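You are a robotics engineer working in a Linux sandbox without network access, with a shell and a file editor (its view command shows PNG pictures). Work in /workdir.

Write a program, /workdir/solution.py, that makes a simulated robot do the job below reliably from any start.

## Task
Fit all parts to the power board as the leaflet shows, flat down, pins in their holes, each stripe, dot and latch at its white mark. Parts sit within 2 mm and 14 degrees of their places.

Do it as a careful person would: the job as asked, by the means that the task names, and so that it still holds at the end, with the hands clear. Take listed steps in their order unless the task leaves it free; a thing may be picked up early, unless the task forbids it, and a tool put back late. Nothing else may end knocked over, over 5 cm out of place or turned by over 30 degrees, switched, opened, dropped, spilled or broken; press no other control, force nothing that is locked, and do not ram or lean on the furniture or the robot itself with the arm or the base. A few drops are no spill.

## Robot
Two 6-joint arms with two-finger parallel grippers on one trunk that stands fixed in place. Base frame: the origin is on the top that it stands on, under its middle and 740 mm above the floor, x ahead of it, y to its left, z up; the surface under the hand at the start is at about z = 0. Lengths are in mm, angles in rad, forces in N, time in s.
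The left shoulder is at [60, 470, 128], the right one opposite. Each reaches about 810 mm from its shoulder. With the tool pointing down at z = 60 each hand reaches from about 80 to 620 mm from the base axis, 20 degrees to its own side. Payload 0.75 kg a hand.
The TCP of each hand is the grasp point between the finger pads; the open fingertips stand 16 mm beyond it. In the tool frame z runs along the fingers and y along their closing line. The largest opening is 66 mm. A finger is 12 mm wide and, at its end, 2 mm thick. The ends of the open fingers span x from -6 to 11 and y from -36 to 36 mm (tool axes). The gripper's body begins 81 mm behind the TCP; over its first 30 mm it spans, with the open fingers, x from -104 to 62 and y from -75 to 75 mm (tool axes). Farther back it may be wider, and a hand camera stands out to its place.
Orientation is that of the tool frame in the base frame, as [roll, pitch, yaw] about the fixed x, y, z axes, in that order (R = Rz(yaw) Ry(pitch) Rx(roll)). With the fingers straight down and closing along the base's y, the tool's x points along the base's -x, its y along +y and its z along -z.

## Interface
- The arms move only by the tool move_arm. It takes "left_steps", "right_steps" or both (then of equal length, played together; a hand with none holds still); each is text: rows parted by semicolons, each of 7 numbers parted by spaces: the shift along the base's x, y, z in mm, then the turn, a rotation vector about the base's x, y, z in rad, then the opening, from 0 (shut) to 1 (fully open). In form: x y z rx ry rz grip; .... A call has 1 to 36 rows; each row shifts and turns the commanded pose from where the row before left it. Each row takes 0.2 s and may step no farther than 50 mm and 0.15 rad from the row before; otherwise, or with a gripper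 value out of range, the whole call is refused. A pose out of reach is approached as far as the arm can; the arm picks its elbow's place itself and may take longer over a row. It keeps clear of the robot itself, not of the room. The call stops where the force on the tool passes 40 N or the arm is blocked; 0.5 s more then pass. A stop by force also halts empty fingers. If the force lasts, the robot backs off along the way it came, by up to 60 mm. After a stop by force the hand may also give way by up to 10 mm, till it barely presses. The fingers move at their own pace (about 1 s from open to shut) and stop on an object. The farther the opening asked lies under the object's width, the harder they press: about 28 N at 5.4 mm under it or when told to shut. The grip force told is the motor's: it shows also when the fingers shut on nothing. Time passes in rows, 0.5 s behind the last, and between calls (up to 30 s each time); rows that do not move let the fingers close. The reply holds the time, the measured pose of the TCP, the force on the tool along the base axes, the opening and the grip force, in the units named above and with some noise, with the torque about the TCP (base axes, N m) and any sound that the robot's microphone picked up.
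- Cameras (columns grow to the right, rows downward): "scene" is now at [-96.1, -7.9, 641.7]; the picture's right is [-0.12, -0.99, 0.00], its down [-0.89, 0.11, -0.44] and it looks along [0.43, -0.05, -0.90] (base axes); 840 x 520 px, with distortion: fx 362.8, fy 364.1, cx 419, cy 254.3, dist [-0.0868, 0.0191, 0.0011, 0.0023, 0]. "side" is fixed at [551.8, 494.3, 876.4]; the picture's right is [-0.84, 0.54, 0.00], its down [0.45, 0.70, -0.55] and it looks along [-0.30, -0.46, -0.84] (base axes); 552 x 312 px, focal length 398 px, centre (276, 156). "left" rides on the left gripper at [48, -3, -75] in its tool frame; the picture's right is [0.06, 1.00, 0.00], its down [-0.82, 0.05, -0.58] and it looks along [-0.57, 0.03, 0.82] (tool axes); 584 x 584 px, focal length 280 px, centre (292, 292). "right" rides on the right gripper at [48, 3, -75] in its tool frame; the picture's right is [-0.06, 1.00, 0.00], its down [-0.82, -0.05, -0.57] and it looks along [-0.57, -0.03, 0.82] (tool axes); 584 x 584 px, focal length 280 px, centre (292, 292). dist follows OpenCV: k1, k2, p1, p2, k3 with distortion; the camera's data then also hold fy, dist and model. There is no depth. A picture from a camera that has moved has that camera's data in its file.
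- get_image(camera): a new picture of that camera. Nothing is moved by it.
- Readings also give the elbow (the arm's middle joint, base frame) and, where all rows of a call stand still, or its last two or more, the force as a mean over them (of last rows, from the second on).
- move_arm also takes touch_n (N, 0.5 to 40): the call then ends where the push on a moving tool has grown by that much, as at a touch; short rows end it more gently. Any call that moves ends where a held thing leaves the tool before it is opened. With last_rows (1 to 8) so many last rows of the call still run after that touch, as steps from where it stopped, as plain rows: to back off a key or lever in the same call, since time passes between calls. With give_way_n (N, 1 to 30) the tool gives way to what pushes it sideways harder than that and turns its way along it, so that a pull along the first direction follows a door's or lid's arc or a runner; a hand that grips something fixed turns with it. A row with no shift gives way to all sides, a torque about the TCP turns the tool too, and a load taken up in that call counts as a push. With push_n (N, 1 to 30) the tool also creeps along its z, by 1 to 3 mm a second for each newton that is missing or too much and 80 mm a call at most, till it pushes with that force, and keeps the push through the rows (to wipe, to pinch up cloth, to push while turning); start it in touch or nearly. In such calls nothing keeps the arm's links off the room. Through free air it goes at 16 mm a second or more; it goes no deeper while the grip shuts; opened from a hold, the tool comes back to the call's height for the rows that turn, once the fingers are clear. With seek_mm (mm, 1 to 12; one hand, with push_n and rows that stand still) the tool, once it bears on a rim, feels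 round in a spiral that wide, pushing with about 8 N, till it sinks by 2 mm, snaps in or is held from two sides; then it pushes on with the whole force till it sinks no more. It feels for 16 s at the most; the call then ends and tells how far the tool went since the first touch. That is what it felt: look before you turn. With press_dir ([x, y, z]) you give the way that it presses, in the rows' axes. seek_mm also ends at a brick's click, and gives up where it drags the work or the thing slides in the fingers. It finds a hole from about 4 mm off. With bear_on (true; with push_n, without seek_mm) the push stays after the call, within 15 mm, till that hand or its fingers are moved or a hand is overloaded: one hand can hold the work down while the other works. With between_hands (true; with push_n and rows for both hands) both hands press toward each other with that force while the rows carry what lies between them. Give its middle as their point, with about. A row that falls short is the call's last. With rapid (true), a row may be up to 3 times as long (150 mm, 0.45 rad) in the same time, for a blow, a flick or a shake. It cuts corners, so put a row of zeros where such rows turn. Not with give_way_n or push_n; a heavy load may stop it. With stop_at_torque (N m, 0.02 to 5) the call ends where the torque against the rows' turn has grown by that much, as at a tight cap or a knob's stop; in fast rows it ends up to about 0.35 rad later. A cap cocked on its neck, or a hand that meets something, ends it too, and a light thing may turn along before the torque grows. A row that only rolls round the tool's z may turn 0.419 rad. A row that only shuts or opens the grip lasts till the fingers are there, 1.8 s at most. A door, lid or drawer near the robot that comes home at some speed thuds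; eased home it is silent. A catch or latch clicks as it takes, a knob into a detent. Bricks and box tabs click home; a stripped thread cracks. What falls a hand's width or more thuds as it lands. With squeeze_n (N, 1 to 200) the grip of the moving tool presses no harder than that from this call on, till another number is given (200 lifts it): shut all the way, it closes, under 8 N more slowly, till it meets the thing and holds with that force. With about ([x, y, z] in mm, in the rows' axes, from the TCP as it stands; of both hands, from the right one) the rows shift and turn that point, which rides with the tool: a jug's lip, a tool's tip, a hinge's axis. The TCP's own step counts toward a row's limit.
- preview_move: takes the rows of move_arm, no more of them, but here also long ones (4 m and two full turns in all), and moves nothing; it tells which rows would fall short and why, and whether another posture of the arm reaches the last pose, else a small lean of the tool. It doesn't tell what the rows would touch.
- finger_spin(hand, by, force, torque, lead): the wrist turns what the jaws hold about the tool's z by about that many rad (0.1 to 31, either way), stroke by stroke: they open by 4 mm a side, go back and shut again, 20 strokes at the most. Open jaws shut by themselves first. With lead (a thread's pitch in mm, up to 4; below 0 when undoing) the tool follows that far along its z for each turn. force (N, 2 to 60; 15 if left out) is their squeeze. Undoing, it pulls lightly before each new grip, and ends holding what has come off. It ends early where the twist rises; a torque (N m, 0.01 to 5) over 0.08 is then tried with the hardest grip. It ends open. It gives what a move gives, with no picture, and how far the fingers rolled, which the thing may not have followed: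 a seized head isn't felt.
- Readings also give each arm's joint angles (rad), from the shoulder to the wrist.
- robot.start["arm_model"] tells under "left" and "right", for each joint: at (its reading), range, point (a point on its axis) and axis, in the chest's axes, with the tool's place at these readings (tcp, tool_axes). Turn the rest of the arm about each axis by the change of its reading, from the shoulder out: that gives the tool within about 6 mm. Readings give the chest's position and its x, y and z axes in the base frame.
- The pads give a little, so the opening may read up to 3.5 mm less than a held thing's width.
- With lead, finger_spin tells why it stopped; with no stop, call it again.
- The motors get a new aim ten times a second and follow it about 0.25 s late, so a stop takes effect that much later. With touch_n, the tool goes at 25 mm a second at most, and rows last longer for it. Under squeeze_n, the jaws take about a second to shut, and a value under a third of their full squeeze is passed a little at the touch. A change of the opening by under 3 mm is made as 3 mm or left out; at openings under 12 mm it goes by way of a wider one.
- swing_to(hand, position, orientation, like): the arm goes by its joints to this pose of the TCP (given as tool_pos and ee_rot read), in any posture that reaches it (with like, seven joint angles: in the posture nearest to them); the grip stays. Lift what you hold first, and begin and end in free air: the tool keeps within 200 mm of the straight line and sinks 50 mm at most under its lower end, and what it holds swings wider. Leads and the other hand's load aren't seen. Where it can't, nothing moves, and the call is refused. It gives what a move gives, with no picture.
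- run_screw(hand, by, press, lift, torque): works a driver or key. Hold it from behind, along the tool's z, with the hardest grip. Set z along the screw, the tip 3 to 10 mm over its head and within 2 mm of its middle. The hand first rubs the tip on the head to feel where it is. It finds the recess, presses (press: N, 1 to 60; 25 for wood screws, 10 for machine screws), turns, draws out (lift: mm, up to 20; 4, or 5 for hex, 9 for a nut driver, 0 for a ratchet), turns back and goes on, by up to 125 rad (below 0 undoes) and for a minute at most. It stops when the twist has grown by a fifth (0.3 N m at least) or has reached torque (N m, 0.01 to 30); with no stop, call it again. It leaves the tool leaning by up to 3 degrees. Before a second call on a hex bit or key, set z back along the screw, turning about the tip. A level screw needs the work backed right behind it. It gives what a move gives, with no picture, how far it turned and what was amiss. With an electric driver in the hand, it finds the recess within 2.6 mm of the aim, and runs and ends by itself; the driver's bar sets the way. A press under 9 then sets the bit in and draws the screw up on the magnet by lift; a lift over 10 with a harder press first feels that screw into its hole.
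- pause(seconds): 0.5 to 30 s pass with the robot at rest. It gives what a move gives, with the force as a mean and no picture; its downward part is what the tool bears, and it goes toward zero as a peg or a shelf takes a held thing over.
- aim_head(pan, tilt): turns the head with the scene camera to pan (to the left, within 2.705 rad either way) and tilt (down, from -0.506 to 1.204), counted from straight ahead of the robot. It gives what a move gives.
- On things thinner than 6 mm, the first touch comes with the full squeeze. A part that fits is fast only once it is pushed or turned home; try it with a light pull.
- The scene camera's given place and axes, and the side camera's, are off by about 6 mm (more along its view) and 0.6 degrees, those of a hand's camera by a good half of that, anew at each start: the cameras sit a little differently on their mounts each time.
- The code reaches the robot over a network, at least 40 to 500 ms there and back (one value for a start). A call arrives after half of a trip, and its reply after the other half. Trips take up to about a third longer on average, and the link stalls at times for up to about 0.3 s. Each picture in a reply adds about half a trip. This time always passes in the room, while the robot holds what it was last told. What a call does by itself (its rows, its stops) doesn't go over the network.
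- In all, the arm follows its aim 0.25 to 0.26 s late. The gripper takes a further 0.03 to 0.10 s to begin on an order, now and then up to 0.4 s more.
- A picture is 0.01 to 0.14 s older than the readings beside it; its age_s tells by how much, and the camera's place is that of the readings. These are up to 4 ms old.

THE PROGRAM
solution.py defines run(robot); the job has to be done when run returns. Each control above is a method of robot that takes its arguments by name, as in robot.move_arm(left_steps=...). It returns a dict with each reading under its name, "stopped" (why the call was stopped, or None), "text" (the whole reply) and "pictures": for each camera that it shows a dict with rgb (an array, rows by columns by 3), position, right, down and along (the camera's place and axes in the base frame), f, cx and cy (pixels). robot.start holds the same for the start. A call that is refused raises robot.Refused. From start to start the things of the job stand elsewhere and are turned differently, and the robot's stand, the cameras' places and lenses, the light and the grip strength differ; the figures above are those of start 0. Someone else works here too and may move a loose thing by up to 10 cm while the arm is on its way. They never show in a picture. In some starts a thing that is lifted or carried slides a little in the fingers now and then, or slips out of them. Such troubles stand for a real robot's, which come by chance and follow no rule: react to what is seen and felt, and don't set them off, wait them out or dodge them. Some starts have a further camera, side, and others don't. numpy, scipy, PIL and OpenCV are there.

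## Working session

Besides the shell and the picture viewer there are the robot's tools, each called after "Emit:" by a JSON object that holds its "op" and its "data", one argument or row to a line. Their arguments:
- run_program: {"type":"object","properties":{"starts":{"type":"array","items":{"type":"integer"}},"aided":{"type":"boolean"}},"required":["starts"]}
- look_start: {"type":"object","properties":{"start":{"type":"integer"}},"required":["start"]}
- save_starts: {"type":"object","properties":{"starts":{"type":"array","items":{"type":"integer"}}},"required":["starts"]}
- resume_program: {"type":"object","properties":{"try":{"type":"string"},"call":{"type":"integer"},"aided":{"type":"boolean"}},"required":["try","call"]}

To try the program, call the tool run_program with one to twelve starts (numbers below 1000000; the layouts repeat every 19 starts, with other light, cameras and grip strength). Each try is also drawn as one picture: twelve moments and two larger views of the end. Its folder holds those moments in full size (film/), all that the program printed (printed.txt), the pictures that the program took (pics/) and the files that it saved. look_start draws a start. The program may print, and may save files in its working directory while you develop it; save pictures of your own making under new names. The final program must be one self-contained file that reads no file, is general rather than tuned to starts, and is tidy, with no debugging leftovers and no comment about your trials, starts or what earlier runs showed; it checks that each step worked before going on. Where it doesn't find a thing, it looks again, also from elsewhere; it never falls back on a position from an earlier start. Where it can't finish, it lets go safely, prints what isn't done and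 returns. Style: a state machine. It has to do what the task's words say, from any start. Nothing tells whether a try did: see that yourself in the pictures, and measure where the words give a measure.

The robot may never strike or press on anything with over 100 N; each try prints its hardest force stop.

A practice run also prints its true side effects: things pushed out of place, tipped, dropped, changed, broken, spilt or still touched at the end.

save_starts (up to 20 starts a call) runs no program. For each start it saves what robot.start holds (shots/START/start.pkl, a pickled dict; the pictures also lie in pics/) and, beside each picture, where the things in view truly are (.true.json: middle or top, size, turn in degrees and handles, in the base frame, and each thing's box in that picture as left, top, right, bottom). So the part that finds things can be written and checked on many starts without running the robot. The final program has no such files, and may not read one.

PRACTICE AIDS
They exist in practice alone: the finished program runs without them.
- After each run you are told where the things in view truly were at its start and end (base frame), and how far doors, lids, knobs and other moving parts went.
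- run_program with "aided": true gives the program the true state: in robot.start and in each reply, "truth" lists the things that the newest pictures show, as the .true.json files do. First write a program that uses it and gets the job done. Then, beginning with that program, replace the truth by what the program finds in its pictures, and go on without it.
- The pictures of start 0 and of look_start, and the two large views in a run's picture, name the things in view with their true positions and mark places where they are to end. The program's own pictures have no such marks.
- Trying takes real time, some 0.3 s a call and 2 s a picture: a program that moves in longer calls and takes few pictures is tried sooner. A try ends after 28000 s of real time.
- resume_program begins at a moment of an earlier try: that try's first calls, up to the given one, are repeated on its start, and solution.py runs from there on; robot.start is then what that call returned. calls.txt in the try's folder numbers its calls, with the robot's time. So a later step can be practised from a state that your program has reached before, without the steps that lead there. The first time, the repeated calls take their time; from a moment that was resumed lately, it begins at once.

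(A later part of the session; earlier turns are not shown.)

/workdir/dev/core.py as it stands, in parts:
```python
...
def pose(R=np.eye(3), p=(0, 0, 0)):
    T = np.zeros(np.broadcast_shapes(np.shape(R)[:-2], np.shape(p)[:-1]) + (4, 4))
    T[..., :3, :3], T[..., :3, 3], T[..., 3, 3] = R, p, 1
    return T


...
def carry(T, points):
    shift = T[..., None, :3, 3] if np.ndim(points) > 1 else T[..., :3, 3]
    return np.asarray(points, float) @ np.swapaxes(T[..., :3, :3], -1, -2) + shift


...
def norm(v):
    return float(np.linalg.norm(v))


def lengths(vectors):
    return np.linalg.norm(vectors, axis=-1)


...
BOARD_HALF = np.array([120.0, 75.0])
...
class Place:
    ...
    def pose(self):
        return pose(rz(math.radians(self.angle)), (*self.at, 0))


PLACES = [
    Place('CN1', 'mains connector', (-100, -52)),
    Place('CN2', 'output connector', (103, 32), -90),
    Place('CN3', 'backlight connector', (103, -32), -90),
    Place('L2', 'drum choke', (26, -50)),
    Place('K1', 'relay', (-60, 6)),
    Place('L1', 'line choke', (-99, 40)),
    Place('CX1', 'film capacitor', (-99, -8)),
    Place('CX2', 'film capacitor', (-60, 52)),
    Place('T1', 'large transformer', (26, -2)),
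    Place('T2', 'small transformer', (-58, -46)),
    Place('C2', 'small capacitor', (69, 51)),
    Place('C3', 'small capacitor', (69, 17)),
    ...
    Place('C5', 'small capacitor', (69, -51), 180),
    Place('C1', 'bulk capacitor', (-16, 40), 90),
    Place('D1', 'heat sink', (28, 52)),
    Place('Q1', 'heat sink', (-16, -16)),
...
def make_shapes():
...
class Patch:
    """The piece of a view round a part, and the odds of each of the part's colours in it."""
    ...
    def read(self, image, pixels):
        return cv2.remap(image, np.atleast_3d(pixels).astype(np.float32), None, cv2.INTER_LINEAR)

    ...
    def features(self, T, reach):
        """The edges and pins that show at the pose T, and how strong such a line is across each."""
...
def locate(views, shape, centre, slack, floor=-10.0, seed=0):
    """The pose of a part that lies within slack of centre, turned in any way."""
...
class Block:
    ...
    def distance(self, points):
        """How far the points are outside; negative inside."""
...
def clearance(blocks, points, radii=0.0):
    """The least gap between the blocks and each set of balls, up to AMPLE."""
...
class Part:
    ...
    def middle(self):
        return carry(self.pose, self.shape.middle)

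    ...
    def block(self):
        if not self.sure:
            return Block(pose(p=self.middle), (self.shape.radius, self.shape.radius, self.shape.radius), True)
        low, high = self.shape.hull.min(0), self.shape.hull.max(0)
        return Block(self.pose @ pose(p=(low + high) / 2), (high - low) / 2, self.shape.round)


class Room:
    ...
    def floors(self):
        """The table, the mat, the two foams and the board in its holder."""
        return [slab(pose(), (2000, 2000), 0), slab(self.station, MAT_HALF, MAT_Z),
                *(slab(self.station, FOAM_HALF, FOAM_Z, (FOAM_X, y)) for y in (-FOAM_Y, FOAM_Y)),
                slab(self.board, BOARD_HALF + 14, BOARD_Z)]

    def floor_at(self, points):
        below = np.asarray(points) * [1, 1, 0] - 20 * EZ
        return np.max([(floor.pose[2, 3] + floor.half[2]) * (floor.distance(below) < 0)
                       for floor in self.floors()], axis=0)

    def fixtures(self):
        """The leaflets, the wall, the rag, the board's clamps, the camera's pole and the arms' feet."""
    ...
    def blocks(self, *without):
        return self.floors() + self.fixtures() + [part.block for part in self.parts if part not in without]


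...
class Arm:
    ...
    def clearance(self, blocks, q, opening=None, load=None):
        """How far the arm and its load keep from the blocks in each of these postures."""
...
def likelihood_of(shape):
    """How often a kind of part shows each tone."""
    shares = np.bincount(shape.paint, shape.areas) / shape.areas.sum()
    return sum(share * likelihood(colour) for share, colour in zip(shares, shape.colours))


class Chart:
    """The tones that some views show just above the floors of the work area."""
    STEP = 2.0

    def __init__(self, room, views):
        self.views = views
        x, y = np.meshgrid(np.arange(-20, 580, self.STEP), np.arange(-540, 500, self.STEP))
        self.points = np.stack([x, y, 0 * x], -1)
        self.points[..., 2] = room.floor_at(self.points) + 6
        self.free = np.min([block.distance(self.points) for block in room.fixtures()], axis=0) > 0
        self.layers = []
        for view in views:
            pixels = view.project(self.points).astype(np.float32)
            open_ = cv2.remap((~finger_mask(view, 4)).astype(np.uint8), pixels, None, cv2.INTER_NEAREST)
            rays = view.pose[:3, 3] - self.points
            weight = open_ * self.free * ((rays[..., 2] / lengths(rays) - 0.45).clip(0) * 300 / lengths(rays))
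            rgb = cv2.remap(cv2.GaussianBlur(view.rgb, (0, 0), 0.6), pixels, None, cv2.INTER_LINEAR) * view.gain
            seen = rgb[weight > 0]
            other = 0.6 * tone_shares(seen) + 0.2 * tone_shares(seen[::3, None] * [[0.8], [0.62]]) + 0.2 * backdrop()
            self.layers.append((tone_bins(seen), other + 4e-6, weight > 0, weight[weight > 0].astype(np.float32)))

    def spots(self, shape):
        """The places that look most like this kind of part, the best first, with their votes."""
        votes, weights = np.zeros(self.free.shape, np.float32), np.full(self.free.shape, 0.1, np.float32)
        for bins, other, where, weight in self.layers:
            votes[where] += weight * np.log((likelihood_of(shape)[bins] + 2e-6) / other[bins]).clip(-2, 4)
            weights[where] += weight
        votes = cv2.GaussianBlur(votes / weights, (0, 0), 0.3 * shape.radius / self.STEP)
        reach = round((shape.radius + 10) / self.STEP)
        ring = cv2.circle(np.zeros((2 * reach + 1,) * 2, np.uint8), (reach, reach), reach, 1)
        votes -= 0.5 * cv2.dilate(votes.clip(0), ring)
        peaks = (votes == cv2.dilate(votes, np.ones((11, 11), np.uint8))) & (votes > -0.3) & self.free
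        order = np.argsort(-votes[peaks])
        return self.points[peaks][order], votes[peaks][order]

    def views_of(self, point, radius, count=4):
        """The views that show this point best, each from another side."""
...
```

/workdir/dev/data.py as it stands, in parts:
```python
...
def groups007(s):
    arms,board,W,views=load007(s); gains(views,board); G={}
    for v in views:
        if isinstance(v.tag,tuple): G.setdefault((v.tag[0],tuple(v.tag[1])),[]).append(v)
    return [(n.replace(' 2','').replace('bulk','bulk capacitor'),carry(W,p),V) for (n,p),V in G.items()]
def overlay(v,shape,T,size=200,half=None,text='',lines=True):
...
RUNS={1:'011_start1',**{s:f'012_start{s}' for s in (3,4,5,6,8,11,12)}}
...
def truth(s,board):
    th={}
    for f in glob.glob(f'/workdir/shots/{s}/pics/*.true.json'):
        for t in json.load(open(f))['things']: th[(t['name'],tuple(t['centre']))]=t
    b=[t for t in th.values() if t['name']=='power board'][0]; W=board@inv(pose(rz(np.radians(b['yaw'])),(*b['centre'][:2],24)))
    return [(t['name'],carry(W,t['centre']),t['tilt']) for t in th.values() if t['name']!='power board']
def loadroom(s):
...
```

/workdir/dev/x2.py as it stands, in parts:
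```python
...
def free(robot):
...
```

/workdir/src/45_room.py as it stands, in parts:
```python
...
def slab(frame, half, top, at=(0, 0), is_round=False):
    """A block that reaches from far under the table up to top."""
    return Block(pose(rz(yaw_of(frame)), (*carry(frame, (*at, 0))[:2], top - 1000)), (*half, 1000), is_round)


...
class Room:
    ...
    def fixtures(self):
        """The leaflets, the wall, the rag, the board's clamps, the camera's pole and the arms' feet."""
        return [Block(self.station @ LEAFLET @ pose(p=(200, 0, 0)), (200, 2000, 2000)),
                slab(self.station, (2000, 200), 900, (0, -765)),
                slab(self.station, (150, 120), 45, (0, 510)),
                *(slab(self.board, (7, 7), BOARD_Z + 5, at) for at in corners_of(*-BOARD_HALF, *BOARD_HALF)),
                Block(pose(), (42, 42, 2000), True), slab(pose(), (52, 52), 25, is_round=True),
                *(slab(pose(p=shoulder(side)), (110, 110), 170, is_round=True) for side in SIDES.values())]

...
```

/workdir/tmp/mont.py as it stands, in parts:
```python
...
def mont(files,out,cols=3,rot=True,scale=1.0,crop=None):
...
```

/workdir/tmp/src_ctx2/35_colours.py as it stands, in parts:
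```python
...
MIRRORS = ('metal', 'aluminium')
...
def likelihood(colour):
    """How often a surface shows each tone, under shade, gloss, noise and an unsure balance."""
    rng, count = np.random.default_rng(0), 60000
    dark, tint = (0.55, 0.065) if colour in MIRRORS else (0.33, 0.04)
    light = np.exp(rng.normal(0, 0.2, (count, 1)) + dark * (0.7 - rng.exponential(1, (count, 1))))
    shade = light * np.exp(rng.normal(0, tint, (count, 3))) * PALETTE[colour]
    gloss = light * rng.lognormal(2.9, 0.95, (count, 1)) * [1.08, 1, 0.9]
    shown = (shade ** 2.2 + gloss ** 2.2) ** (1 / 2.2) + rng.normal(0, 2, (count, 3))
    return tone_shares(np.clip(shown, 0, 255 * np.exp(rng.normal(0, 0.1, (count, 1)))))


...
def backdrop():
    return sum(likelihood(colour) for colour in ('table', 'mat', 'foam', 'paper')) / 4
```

View /workdir/tmp/a.png

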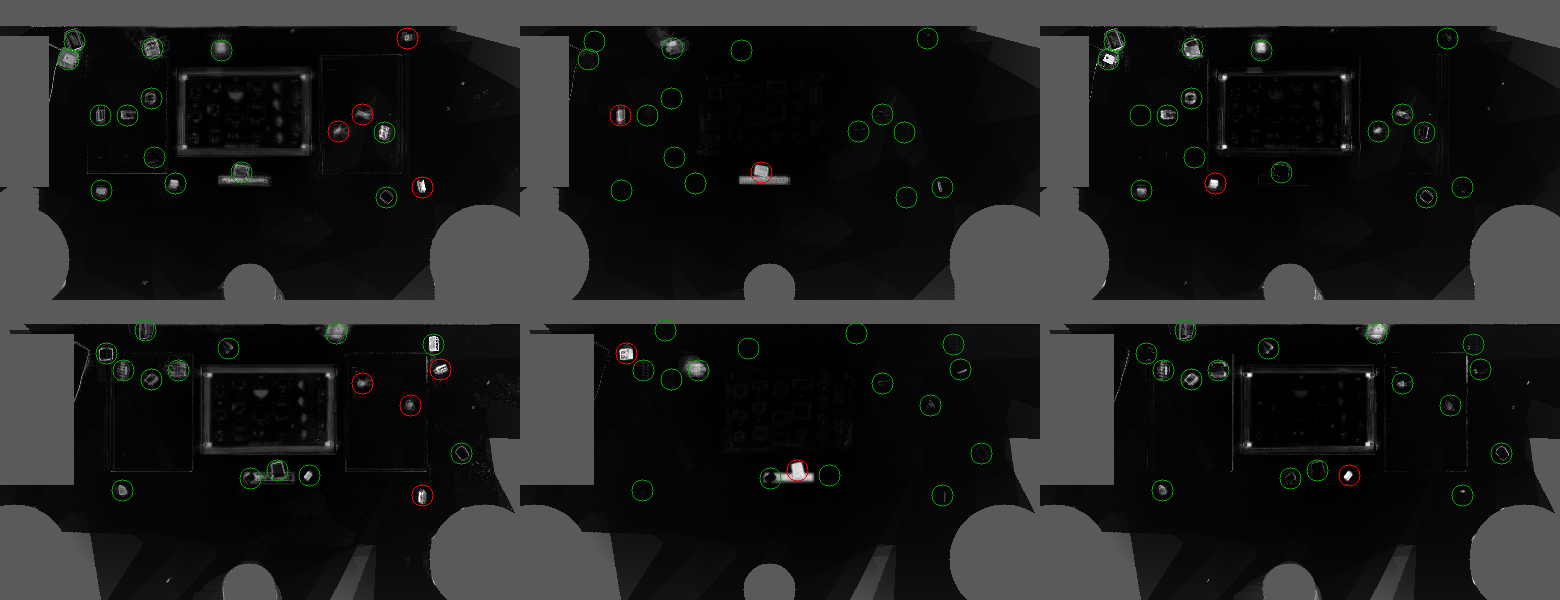

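```bash
cd /workdir/dev; export PYTHONPATH=.:$PYTHONPATH
python3 - <<'E'
import re
p='/workdir/src/55_survey.py'; s=open(p).read()
s=s.replace("""        self.free = np.min([block.distance(self.points) for block in room.fixtures()], axis=0) > 0
""","""        self.free = np.min([block.distance(self.points) for block in room.fixtures()], axis=0) > 1
""")
s=s.replace("""    def spots(self, shape):
        \"\"\"The places that look most like this kind of part, the best first, with their votes.\"\"\"
        votes, weights = np.zeros(self.free.shape, np.float32), np.full(self.free.shape, 0.1, np.float32)
        for bins, other, where, weight in self.layers:
            votes[where] += weight * np.log((likelihood_of(shape)[bins] + 2e-6) / other[bins]).clip(-2, 4)
            weights[where] += weight
        votes = cv2.GaussianBlur(votes / weights, (0, 0), 0.3 * shape.radius / self.STEP)
        reach = round((shape.radius + 10) / self.STEP)
        ring = cv2.circle(np.zeros((2 * reach + 1,) * 2, np.uint8), (reach, reach), reach, 1)
        votes -= 0.5 * cv2.dilate(votes.clip(0), ring)
        peaks = (votes == cv2.dilate(votes, np.ones((11, 11), np.uint8))) & (votes > -0.3) & self.free
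        order = np.argsort(-votes[peaks])
        return self.points[peaks][order], votes[peaks][order]
""","""    def spots(self, shape, known):
        \"\"\"The places outside the known blocks that look most like this kind of part, the best first.\"\"\"
        votes, weights = np.zeros(self.free.shape, np.float32), np.full(self.free.shape, 0.1, np.float32)
        for bins, other, where, weight in self.layers:
            votes[where] += weight * (np.log((likelihood_of(shape)[bins] + 2e-6) / other[bins]).clip(-2, 4) + 2)
            weights[where] += weight
        votes *= clearance(known, self.points[..., None, :]) > 3
        votes = cv2.GaussianBlur(votes / weights, (0, 0), 0.3 * shape.radius / self.STEP)
        reach = round((shape.radius + 10) / self.STEP)
        ring = cv2.circle(np.zeros((2 * reach + 1,) * 2, np.uint8), (reach, reach), reach, 1)
        votes -= 0.5 * cv2.dilate(votes, ring)
        peaks = (votes == cv2.dilate(votes, np.ones((11, 11), np.uint8))) & (votes > 0.3)
        return self.points[peaks][np.argsort(-votes[peaks])]

    def find(self, shape, count, known):
        \"\"\"As many as count fits of this kind of part outside the known blocks.\"\"\"
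        fits = []
        for spot in self.spots(shape, known)[:count + 3]:
            views, floor = self.views_of(spot, shape.radius), spot[2] - self.HEIGHT
            if views and sum(fit.quality > 3.2 for fit in fits) < count:
                fit = locate(views, shape, np.r_[spot[:2], floor + np.median(shape.size) / 2], 8, floor)
                if fit.quality > 1.3 and clearance(known, carry(fit.pose, [shape.middle])) > 2:
                    fits.append(fit)
        parts = []
        for fit in sorted(fits, key=lambda fit: -fit.quality):
            part = Part(shape, fit.pose, fit.quality > 2.3)
            if all(norm(part.middle - other.middle) > shape.radius for other in parts):
                parts.append(part)
                part.quality = fit.quality #D
        return parts[:count]
""")
s=s.replace("    STEP = 2.0\n","    STEP, HEIGHT = 2.0, 6.0\n").replace("room.floor_at(self.points) + 6","room.floor_at(self.points) + self.HEIGHT")
open(p,'w').write(s)
E
cat > build.py <<'E'
import glob,sys,re
def core(debug=True):
    s=''.join(open(f).read() for f in sorted(glob.glob('/workdir/src/[0-9]*.py')))
    if not debug: s=''.join(l for l in s.splitlines(True) if not l.rstrip().endswith('#D'))
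    return s
if __name__=='__main__':
    s=core()
    open('/workdir/dev/core.py','w').write(s)
    if len(sys.argv)>1:
        s=core(False) if sys.argv[1]=='final' else s+'\n\n'+open(sys.argv[1]).read()
        open('/workdir/solution.py','w').write(s)
    compile(s,'s','exec'); print(len(s.splitlines()),'lines')
E
python3 build.py
cat > ../tmp/s7.py <<'E'
from data import *
from collections import Counter
SH=make_shapes(); N=Counter(p.kind for p in PLACES)
ORDER=['large transformer','relay','backlight connector','small transformer','bulk capacitor','line choke','heat sink','film capacitor','output connector','mains connector','small capacitor','drum choke']
for s in sorted(RUNS)[int(sys.argv[1])::2]:
    room,V,arms=loadroom(s); T=truth(s,room.board); t=time.process_time(); ch=Chart(room,V); line=''
    for kind in ORDER:
        room.parts+=ch.find(SH[kind],N[kind],[p.block for p in room.parts]+[room.floors()[-1].__class__(room.board,(*(BOARD_HALF+14),60))])
    for n,p,tilt in T:
        if not any(q.shape.kind==n and norm((q.middle-p)[:2])<12 for q in room.parts): line+=f' MISSED {n} {p} {tilt};'
    for q in room.parts:
        if not any(q.shape.kind==n and norm((q.middle-p)[:2])<12 for n,p,_ in T) or q.quality<2.3: line+=' %s %.1f %s;'%(q.shape.kind[:7],q.quality,q.middle.round())
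    print(s,'%.0fs'%(time.process_time()-t),len(room.parts),line,flush=True)
    pickle.dump([(q.shape.kind,q.pose,q.sure) for q in room.parts],open(f'/workdir/tmp/parts{s}.pkl','wb'))
E
(python3 ../tmp/s7.py 0 & python3 ../tmp/s7.py 1; wait) 2>&1 | sort -n
```

```text
1398 lines
1 34s 17  bulk ca 3.2 [361. 314.  12.]; heat si 2.0 [ 514. -277.   14.]; heat si 1.9 [483. 244.  22.];
2 41s 17  bulk ca 3.2 [497. 351.  12.]; heat si 1.5 [479.  56.  14.]; film ca 1.8 [237.  16.  14.]; small c 2.2 [ 351. -224.   25.];
3 39s 17  bulk ca 3.1 [449. 296.  20.]; heat si 2.5 [ 391. -170.   30.];
4 40s 17  bulk ca 2.8 [511. 240.  19.]; heat si 2.2 [ 443. -218.   30.];
5 36s 17  bulk ca 3.4 [497. 285.  20.]; heat si 2.3 [ 466. -111.   20.]; film ca 1.6 [230. -42.  13.]; drum ch 1.5 [ 238. -183.   14.];
6 49s 16  MISSED mains connector [235.91  67.69  13.  ] 70; MISSED drum choke [ 216.95 -122.42   14.  ] 90; bulk ca 2.9 [512. 184.  23.]; heat si 2.6 [ 511. -207.   14.]; mains c 2.7 [ 214. -122.   11.]; small c 2.2 [ 473. -333.   16.];
7 37s 17  bulk ca 3.0 [389. 245.  32.]; heat si 2.8 [ 393. -172.   31.]; small c 1.9 [ 394. -322.    6.];
8 24s 17  bulk ca 2.8 [345. 191.  32.]; heat si 3.3 [ 393. -232.   28.];
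11 27s 17  bulk ca 3.2 [520. 242.  22.]; heat si 3.8 [-25.  35.  25.];
12 36s 17  bulk ca 3.2 [479. 321.  13.]; heat si 2.8 [ 449. -219.   30.];
13 38s 16  MISSED drum choke [ 168.66 -188.16    7.  ] 90; bulk ca 3.2 [374. 313.  12.]; small c 2.3 [ 317. -276.   25.]; drum ch 3.0 [473.  -3.  23.];
14 34s 17  bulk ca 3.3 [519. 209.  25.]; heat si 2.4 [ 513. -172.   14.]; film ca 1.9 [240. -57.  14.];
15 40s 17  bulk ca 2.9 [383. 248.  32.]; heat si 2.9 [ 429. -174.   30.]; heat si 2.2 [455. 258.  20.]; output  2.1 [ 441. -218.   14.];
16 36s 16  MISSED mains connector [238.4  136.14  19.  ] 0; MISSED drum choke [196.54  38.5    6.  ] 90; MISSED small capacitor [ 351.25 -224.86   22.  ] 0; bulk ca 2.7 [514. 276.  22.]; heat si 2.4 [ 498. -220.   14.]; film ca 1.8 [242. -95.  13.]; mains c 3.2 [197.  41.   4.]; small c 1.6 [236. 135.  19.];
17 37s 16  MISSED small capacitor [ 397.79 -222.79   23.  ] 0; bulk ca 3.3 [324. 370.  11.]; heat si 2.9 [ 470. -133.   23.]; heat si 2.1 [468. 308.  14.]; drum ch 2.2 [ 230. -170.   21.];
18 46s 16  MISSED large transformer [451.45 208.96  23.  ] 0; bulk ca 3.5 [365. 358.  10.]; heat si 1.4 [435. -91.  14.];
```

```bash
cd /workdir/dev; export PYTHONPATH=.:$PYTHONPATH
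cat > ../tmp/s8.py <<'E'
from data import *
SH=make_shapes(); ims=[]
for s,kind,p in [(16,'mains connector',(197,41,6)),(16,'mains connector',(238,136,19)),(6,'mains connector',(236,68,13)),(18,'large transformer',(451,209,23)),(16,'small capacitor',(351,-225,24)),(17,'small capacitor',(398,-223,24)),(13,'heat sink',(473,-3,20)),(18,'heat sink',(435,-91,14))]:
    room,V,arms=loadroom(s); ch=Chart(room,V); sh=SH[kind]; p=np.array(p,float); vs=ch.views_of(p,sh.radius); fl=float(room.floor_at(p))
    f=locate(vs,sh,np.r_[p[:2],fl+np.median(sh.size)/2],8,fl); sp=ch.spots(sh,[]); d=lengths((sp-p)[:,:2])
    print(s,kind,len(vs),'%.1f'%f.quality,carry(f.pose,sh.middle),f.pose[2,2],'rank',d.argmin(),d.min())
    ims+=[overlay(v,sh,f.pose,170,half=sh.radius+12,lines=k%2==0) for k,v in enumerate((vs*4)[:4])]
mont(ims,'/workdir/tmp/a.png',8,False,1.0)
E
python3 ../tmp/s8.py
```

```text
16 mains connector 4 3.1 [197.67  40.77   5.39] 0.9592759560754928 rank 1 1.4142135623730951
16 mains connector 4 2.8 [238.23 136.96  20.86] 0.04599380543324346 rank 0 0.0
6 mains connector 4 2.4 [236.96  68.77  14.37] 0.3890513397061319 rank 0 0.0
18 large transformer 4 3.1 [451.57 209.17  25.74] 0.999997695419222 rank 4 3.1622776601683795
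16 small capacitor 4 3.1 [ 351.11 -224.62   24.06] 0.9997792855624261 rank 13 1.4142135623730951
17 small capacitor 1 4.0 [ 398.09 -221.29   25.46] 0.9855356915162726 rank 15 3.0
13 heat sink 4 1.1 [470.56  -1.08  14.9 ] 0.0026703514938860974 rank 1 3.1622776601683795
18 heat sink 4 1.4 [434.81 -90.61  14.39] -0.0015509864129108497 rank 1 5.830951894845301
```

View /workdir/tmp/a.png

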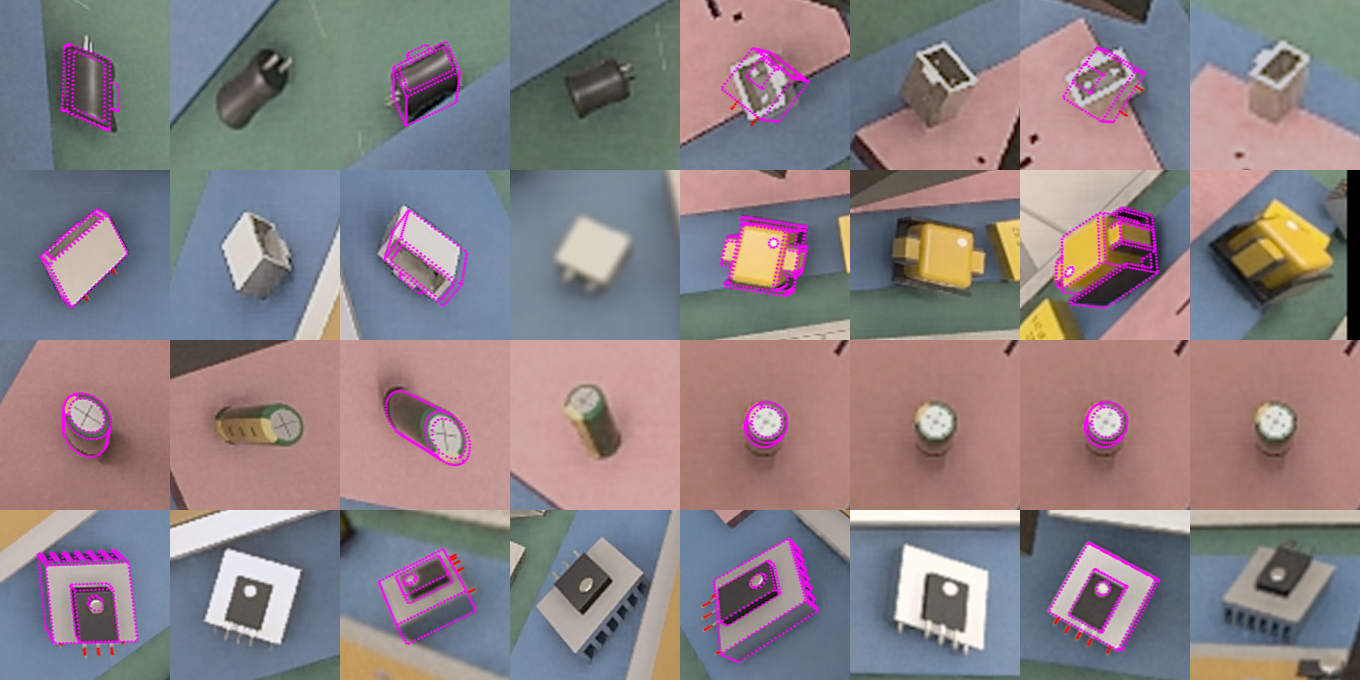

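```bash
cd /workdir/dev; export PYTHONPATH=.:$PYTHONPATH
python3 - <<'E'
p='/workdir/src/35_colours.py'; s=open(p).read()
s=s.replace("""    shade = light * np.exp(""","""    light[:count // 4] *= 2 if colour in MIRRORS else 1
    shade = light * np.exp(""")
s=s.replace("""    return sum(likelihood(colour) for colour in ('table', 'mat', 'foam', 'paper')) / 4""","""    \"\"\"How often each tone shows on anything else.\"\"\"
    return sum(likelihood(colour) for colour in ('table', 'mat', 'foam', 'paper', 'black')) / 5""")
s=s.replace("return sum(likelihood(colour) for colour in ('table', 'mat', 'foam', 'paper', 'black')) / 5","return sum(share * likelihood(colour) for colour, share in\n               dict(table=0.27, mat=0.27, foam=0.27, paper=0.1, black=0.09).items())")
open(p,'w').write(s)
p='/workdir/src/55_survey.py'; s=open(p).read()
s=s.replace("votes -= 0.5 * cv2.dilate(votes, ring)","votes -= 0.3 * cv2.dilate(votes, ring)")
s=s.replace("""        for spot in self.spots(shape, known)[:count + 3]:
            views, floor = self.views_of(spot, shape.radius), spot[2] - self.HEIGHT
            if views and sum(fit.quality > 3.2 for fit in fits) < count:
""","""        for rank, spot in enumerate(self.spots(shape, known)[:count + 7]):
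            views, floor = self.views_of(spot, shape.radius), spot[2] - self.HEIGHT
            if views and sum(fit.quality > (3.1 if rank < count + 2 else 2.2) for fit in fits) < count:
""")
s=s.replace("if fit.quality > 1.3 and","if fit.quality > 1.1 and")
open(p,'w').write(s)
p='/workdir/src/45_room.py'; s=open(p).read()
s=s.replace("slab(pose(), (52, 52), 25, is_round=True)","slab(pose(), (56, 56), 25, is_round=True)")
open(p,'w').write(s)
E
python3 build.py
sed -i "s/'output connector','mains connector','small capacitor','drum choke'/'output connector','small capacitor','drum choke','mains connector'/; s/\[p.block for p in room.parts\]+/[p.block for p in room.parts]+room.fixtures()+/" ../tmp/s7.py
(python3 ../tmp/s7.py 0 & python3 ../tmp/s7.py 1; wait) 2>&1 | sort -n
```

```text
1401 lines
1 41s 16  MISSED mains connector [184.98 190.4    5.  ] 70; MISSED small capacitor [ 474.01 -367.04    8.  ] 97; bulk ca 3.3 [361. 314.  12.]; heat si 1.9 [ 514. -277.   14.]; heat si 1.2 [479. 244.  34.]; small c 2.7 [183. 190.   5.];
2 43s 17  MISSED mains connector [198.64 296.46   8.  ] 17; MISSED small capacitor [ 351.12 -224.11   22.  ] 0; bulk ca 3.1 [497. 351.  12.]; heat si 1.5 [479.  56.  14.]; film ca 1.8 [237.  16.  14.]; small c 2.7 [197. 297.   9.]; small c 2.2 [ 317. -177.   24.]; mains c 2.8 [ 351. -224.   25.];
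3 31s 17  bulk ca 3.1 [449. 296.  20.]; heat si 2.4 [ 391. -171.   29.];
4 42s 17  MISSED mains connector [245.72 296.41   6.  ] 90; MISSED small capacitor [ 353.9  -272.63   22.  ] 0; bulk ca 2.8 [511. 240.  19.]; heat si 2.1 [ 442. -217.   30.]; small c 3.2 [246. 301.   6.]; mains c 1.8 [ 353. -275.   25.];
5 40s 17  MISSED mains connector [224.32 183.43  14.  ] 90; MISSED drum choke [ 239.45 -180.56   14.  ] 90; MISSED small capacitor [ 399.5  -322.51   23.  ] 0; bulk ca 3.3 [497. 285.  20.]; heat si 2.5 [ -7. -79.  25.]; film ca 1.5 [230. -42.  13.]; small c 2.8 [223. 184.  13.]; drum ch 2.9 [ 472. -111.   25.]; mains c 1.9 [ 401. -324.   26.];
6 44s 17  bulk ca 2.9 [512. 184.  23.]; heat si 2.3 [ 510. -206.   15.]; small c 2.1 [ 473. -333.   16.];
7 35s 16  MISSED mains connector [140.52 325.95   6.  ] 90; MISSED small capacitor [ 392.   -321.86    7.  ] 90; bulk ca 3.1 [389. 245.  32.]; heat si 2.9 [ 393. -172.   31.]; small c 2.2 [138. 324.   7.];
8 21s 17  bulk ca 2.9 [345. 191.  32.]; heat si 3.0 [ 393. -232.   28.];
11 33s 17  bulk ca 3.2 [520. 242.  22.]; heat si 2.2 [ 522. -192.   16.];
12 34s 17  bulk ca 3.1 [478. 323.  14.]; heat si 2.1 [ 450. -218.   27.];
13 43s 17  bulk ca 3.2 [374. 313.  12.]; heat si 1.3 [471.  -1.  15.]; small c 2.3 [ 317. -276.   25.];
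14 34s 17  MISSED mains connector [199.75 255.47   8.  ] 90; MISSED small capacitor [ 369.04 -321.45   23.  ] 0; bulk ca 3.2 [519. 209.  25.]; heat si 2.4 [ 513. -172.   14.]; film ca 1.8 [240. -57.  13.]; small c 3.0 [198. 255.   6.]; mains c 2.4 [ 369. -321.   26.];
15 55s 17  MISSED mains connector [107.68 284.71   5.  ] 70; MISSED small capacitor [ 267.16 -282.04   23.  ] 0; bulk ca 3.0 [383. 248.  32.]; heat si 2.9 [ 429. -174.   30.]; heat si 2.0 [454. 258.  15.]; output  2.1 [ 441. -218.   14.]; small c 2.6 [106. 285.   8.]; mains c 2.2 [ 266. -283.   27.];
16 43s 17  bulk ca 2.7 [514. 276.  22.]; heat si 2.3 [ 498. -220.   14.]; film ca 1.8 [242. -95.  13.];
17 43s 17  bulk ca 3.4 [324. 370.  11.]; heat si 2.9 [ 468. -131.   18.]; heat si 2.1 [468. 308.  14.]; drum ch 2.2 [ 230. -170.   21.];
18 55s 17  bulk ca 3.5 [365. 358.  11.]; heat si 2.2 [468. 317.  11.]; heat si 1.5 [435. -91.  14.];
```

```bash
cd /workdir/dev; export PYTHONPATH=.:$PYTHONPATH
cat > ../tmp/s9.py <<'E'
from data import *
SH=make_shapes(); K=['output connector','small capacitor','drum choke','mains connector']
def parts(views,sh,f,fl):
    P=[Patch(v,sh,carry(f.pose,sh.middle),4,fl) for v in views]; e=w=0
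    for p in P:
        _,_,weight,is_pin,st=p.features(f.pose,1); e+=weight@np.minimum(st.max(1)/np.where(is_pin,1.2,1),1); w+=weight.sum()
    return e/max(w,1e-6)
R=[]
if sys.argv[1]=='0':
  for s in sorted(RUNS)[:9]:
    room,V,arms=loadroom(s); T=truth(s,room.board); ch=Chart(room,V)
    for n,p,tilt in T:
        if n in K:
            vs=ch.views_of(p,15); fl=float(room.floor_at(p))
            if vs: F=[locate(vs,SH[k],p,6,fl) for k in K]; R.append((K.index(n),[(f.quality,f.score/len(vs),parts(vs,SH[k],f,fl)) for k,f in zip(K,F)]))
else:
  for s in (0,1,8,17):
    for n,p,vs in groups007(s):
        if n in K:
            vs=vs[:3]; F=[locate(vs,SH[k],p,6,-10) for k in K]; R.append((K.index(n),[(f.quality,f.score/len(vs),parts(vs,SH[k],f,-10)) for k,f in zip(K,F)]))
pickle.dump(R,open(f'/workdir/tmp/conf{sys.argv[1]}.pkl','wb'))
t=np.array([r[0] for r in R]); M=np.array([r[1] for r in R]); own=M[np.arange(len(t)),t]
print('set',sys.argv[1],len(t))
for j,name in enumerate(('quality','score','edge')):
    print(name,'wrong argmax',(M[:,:,j].argmax(1)!=t).sum())
    for k in range(4): print('  model',K[k][:6],'own min/med %.2f %.2f'%(own[t==k,j].min(),np.median(own[t==k,j])),'on others max',[round(float(M[t==i,k,j].max()),2) for i in range(4) if i!=k])
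E
python3 ../tmp/s9.py 0 > ../tmp/o0.txt & python3 ../tmp/s9.py 1 > ../tmp/o1.txt; wait; cat ../tmp/o0.txt ../tmp/o1.txt
```

```text
set 0 63
quality wrong argmax 3
  model output own min/med 3.13 3.68 on others max [2.77, 0.72, 1.25]
  model small  own min/med 1.98 3.05 on others max [3.62, 2.16, 2.87]
  model drum c own min/med 1.53 3.19 on others max [-0.06, 1.77, 2.49]
  model mains  own min/med 2.54 3.69 on others max [0.47, 2.71, 2.27]
score wrong argmax 2
  model output own min/med 1175.40 1230.72 on others max [757.78, 213.2, 309.06]
  model small  own min/med 498.47 745.58 on others max [926.31, 444.24, 569.12]
  model drum c own min/med 279.66 633.85 on others max [-10.51, 352.18, 465.31]
  model mains  own min/med 631.52 888.44 on others max [90.35, 563.83, 489.3]
edge wrong argmax 14
  model output own min/med 0.82 0.91 on others max [0.92, 0.9, 0.89]
  model small  own min/med 0.83 0.96 on others max [0.9, 0.79, 0.96]
  model drum c own min/med 0.89 0.93 on others max [0.88, 1.0, 0.85]
  model mains  own min/med 0.78 0.89 on others max [0.88, 0.96, 0.95]
set 1 28
quality wrong argmax 0
  model output own min/med 3.95 4.54 on others max [3.61, 1.22, 0.51]
  model small  own min/med 2.09 3.75 on others max [3.76, 3.19, 2.35]
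  model drum c own min/med 2.87 3.97 on others max [-0.6, 1.61, 2.0]
  model mains  own min/med 4.50 4.56 on others max [-0.16, 2.35, 3.31]
score wrong argmax 0
  model output own min/med 1227.15 1584.82 on others max [739.38, 320.85, 94.41]
  model small  own min/med 291.40 848.72 on others max [916.54, 486.19, 419.18]
  model drum c own min/med 435.60 727.21 on others max [-109.62, 237.25, 350.07]
  model mains  own min/med 912.76 1049.66 on others max [-32.5, 471.29, 575.09]
edge wrong argmax 0
  model output own min/med 0.87 0.96 on others max [0.85, 0.8, 0.7]
  model small  own min/med 0.78 0.97 on others max [0.8, 0.8, 0.89]
  model drum c own min/med 0.97 0.99 on others max [0.81, 0.94, 0.84]
  model mains  own min/med 0.97 0.99 on others max [0.86, 0.9, 0.85]
```

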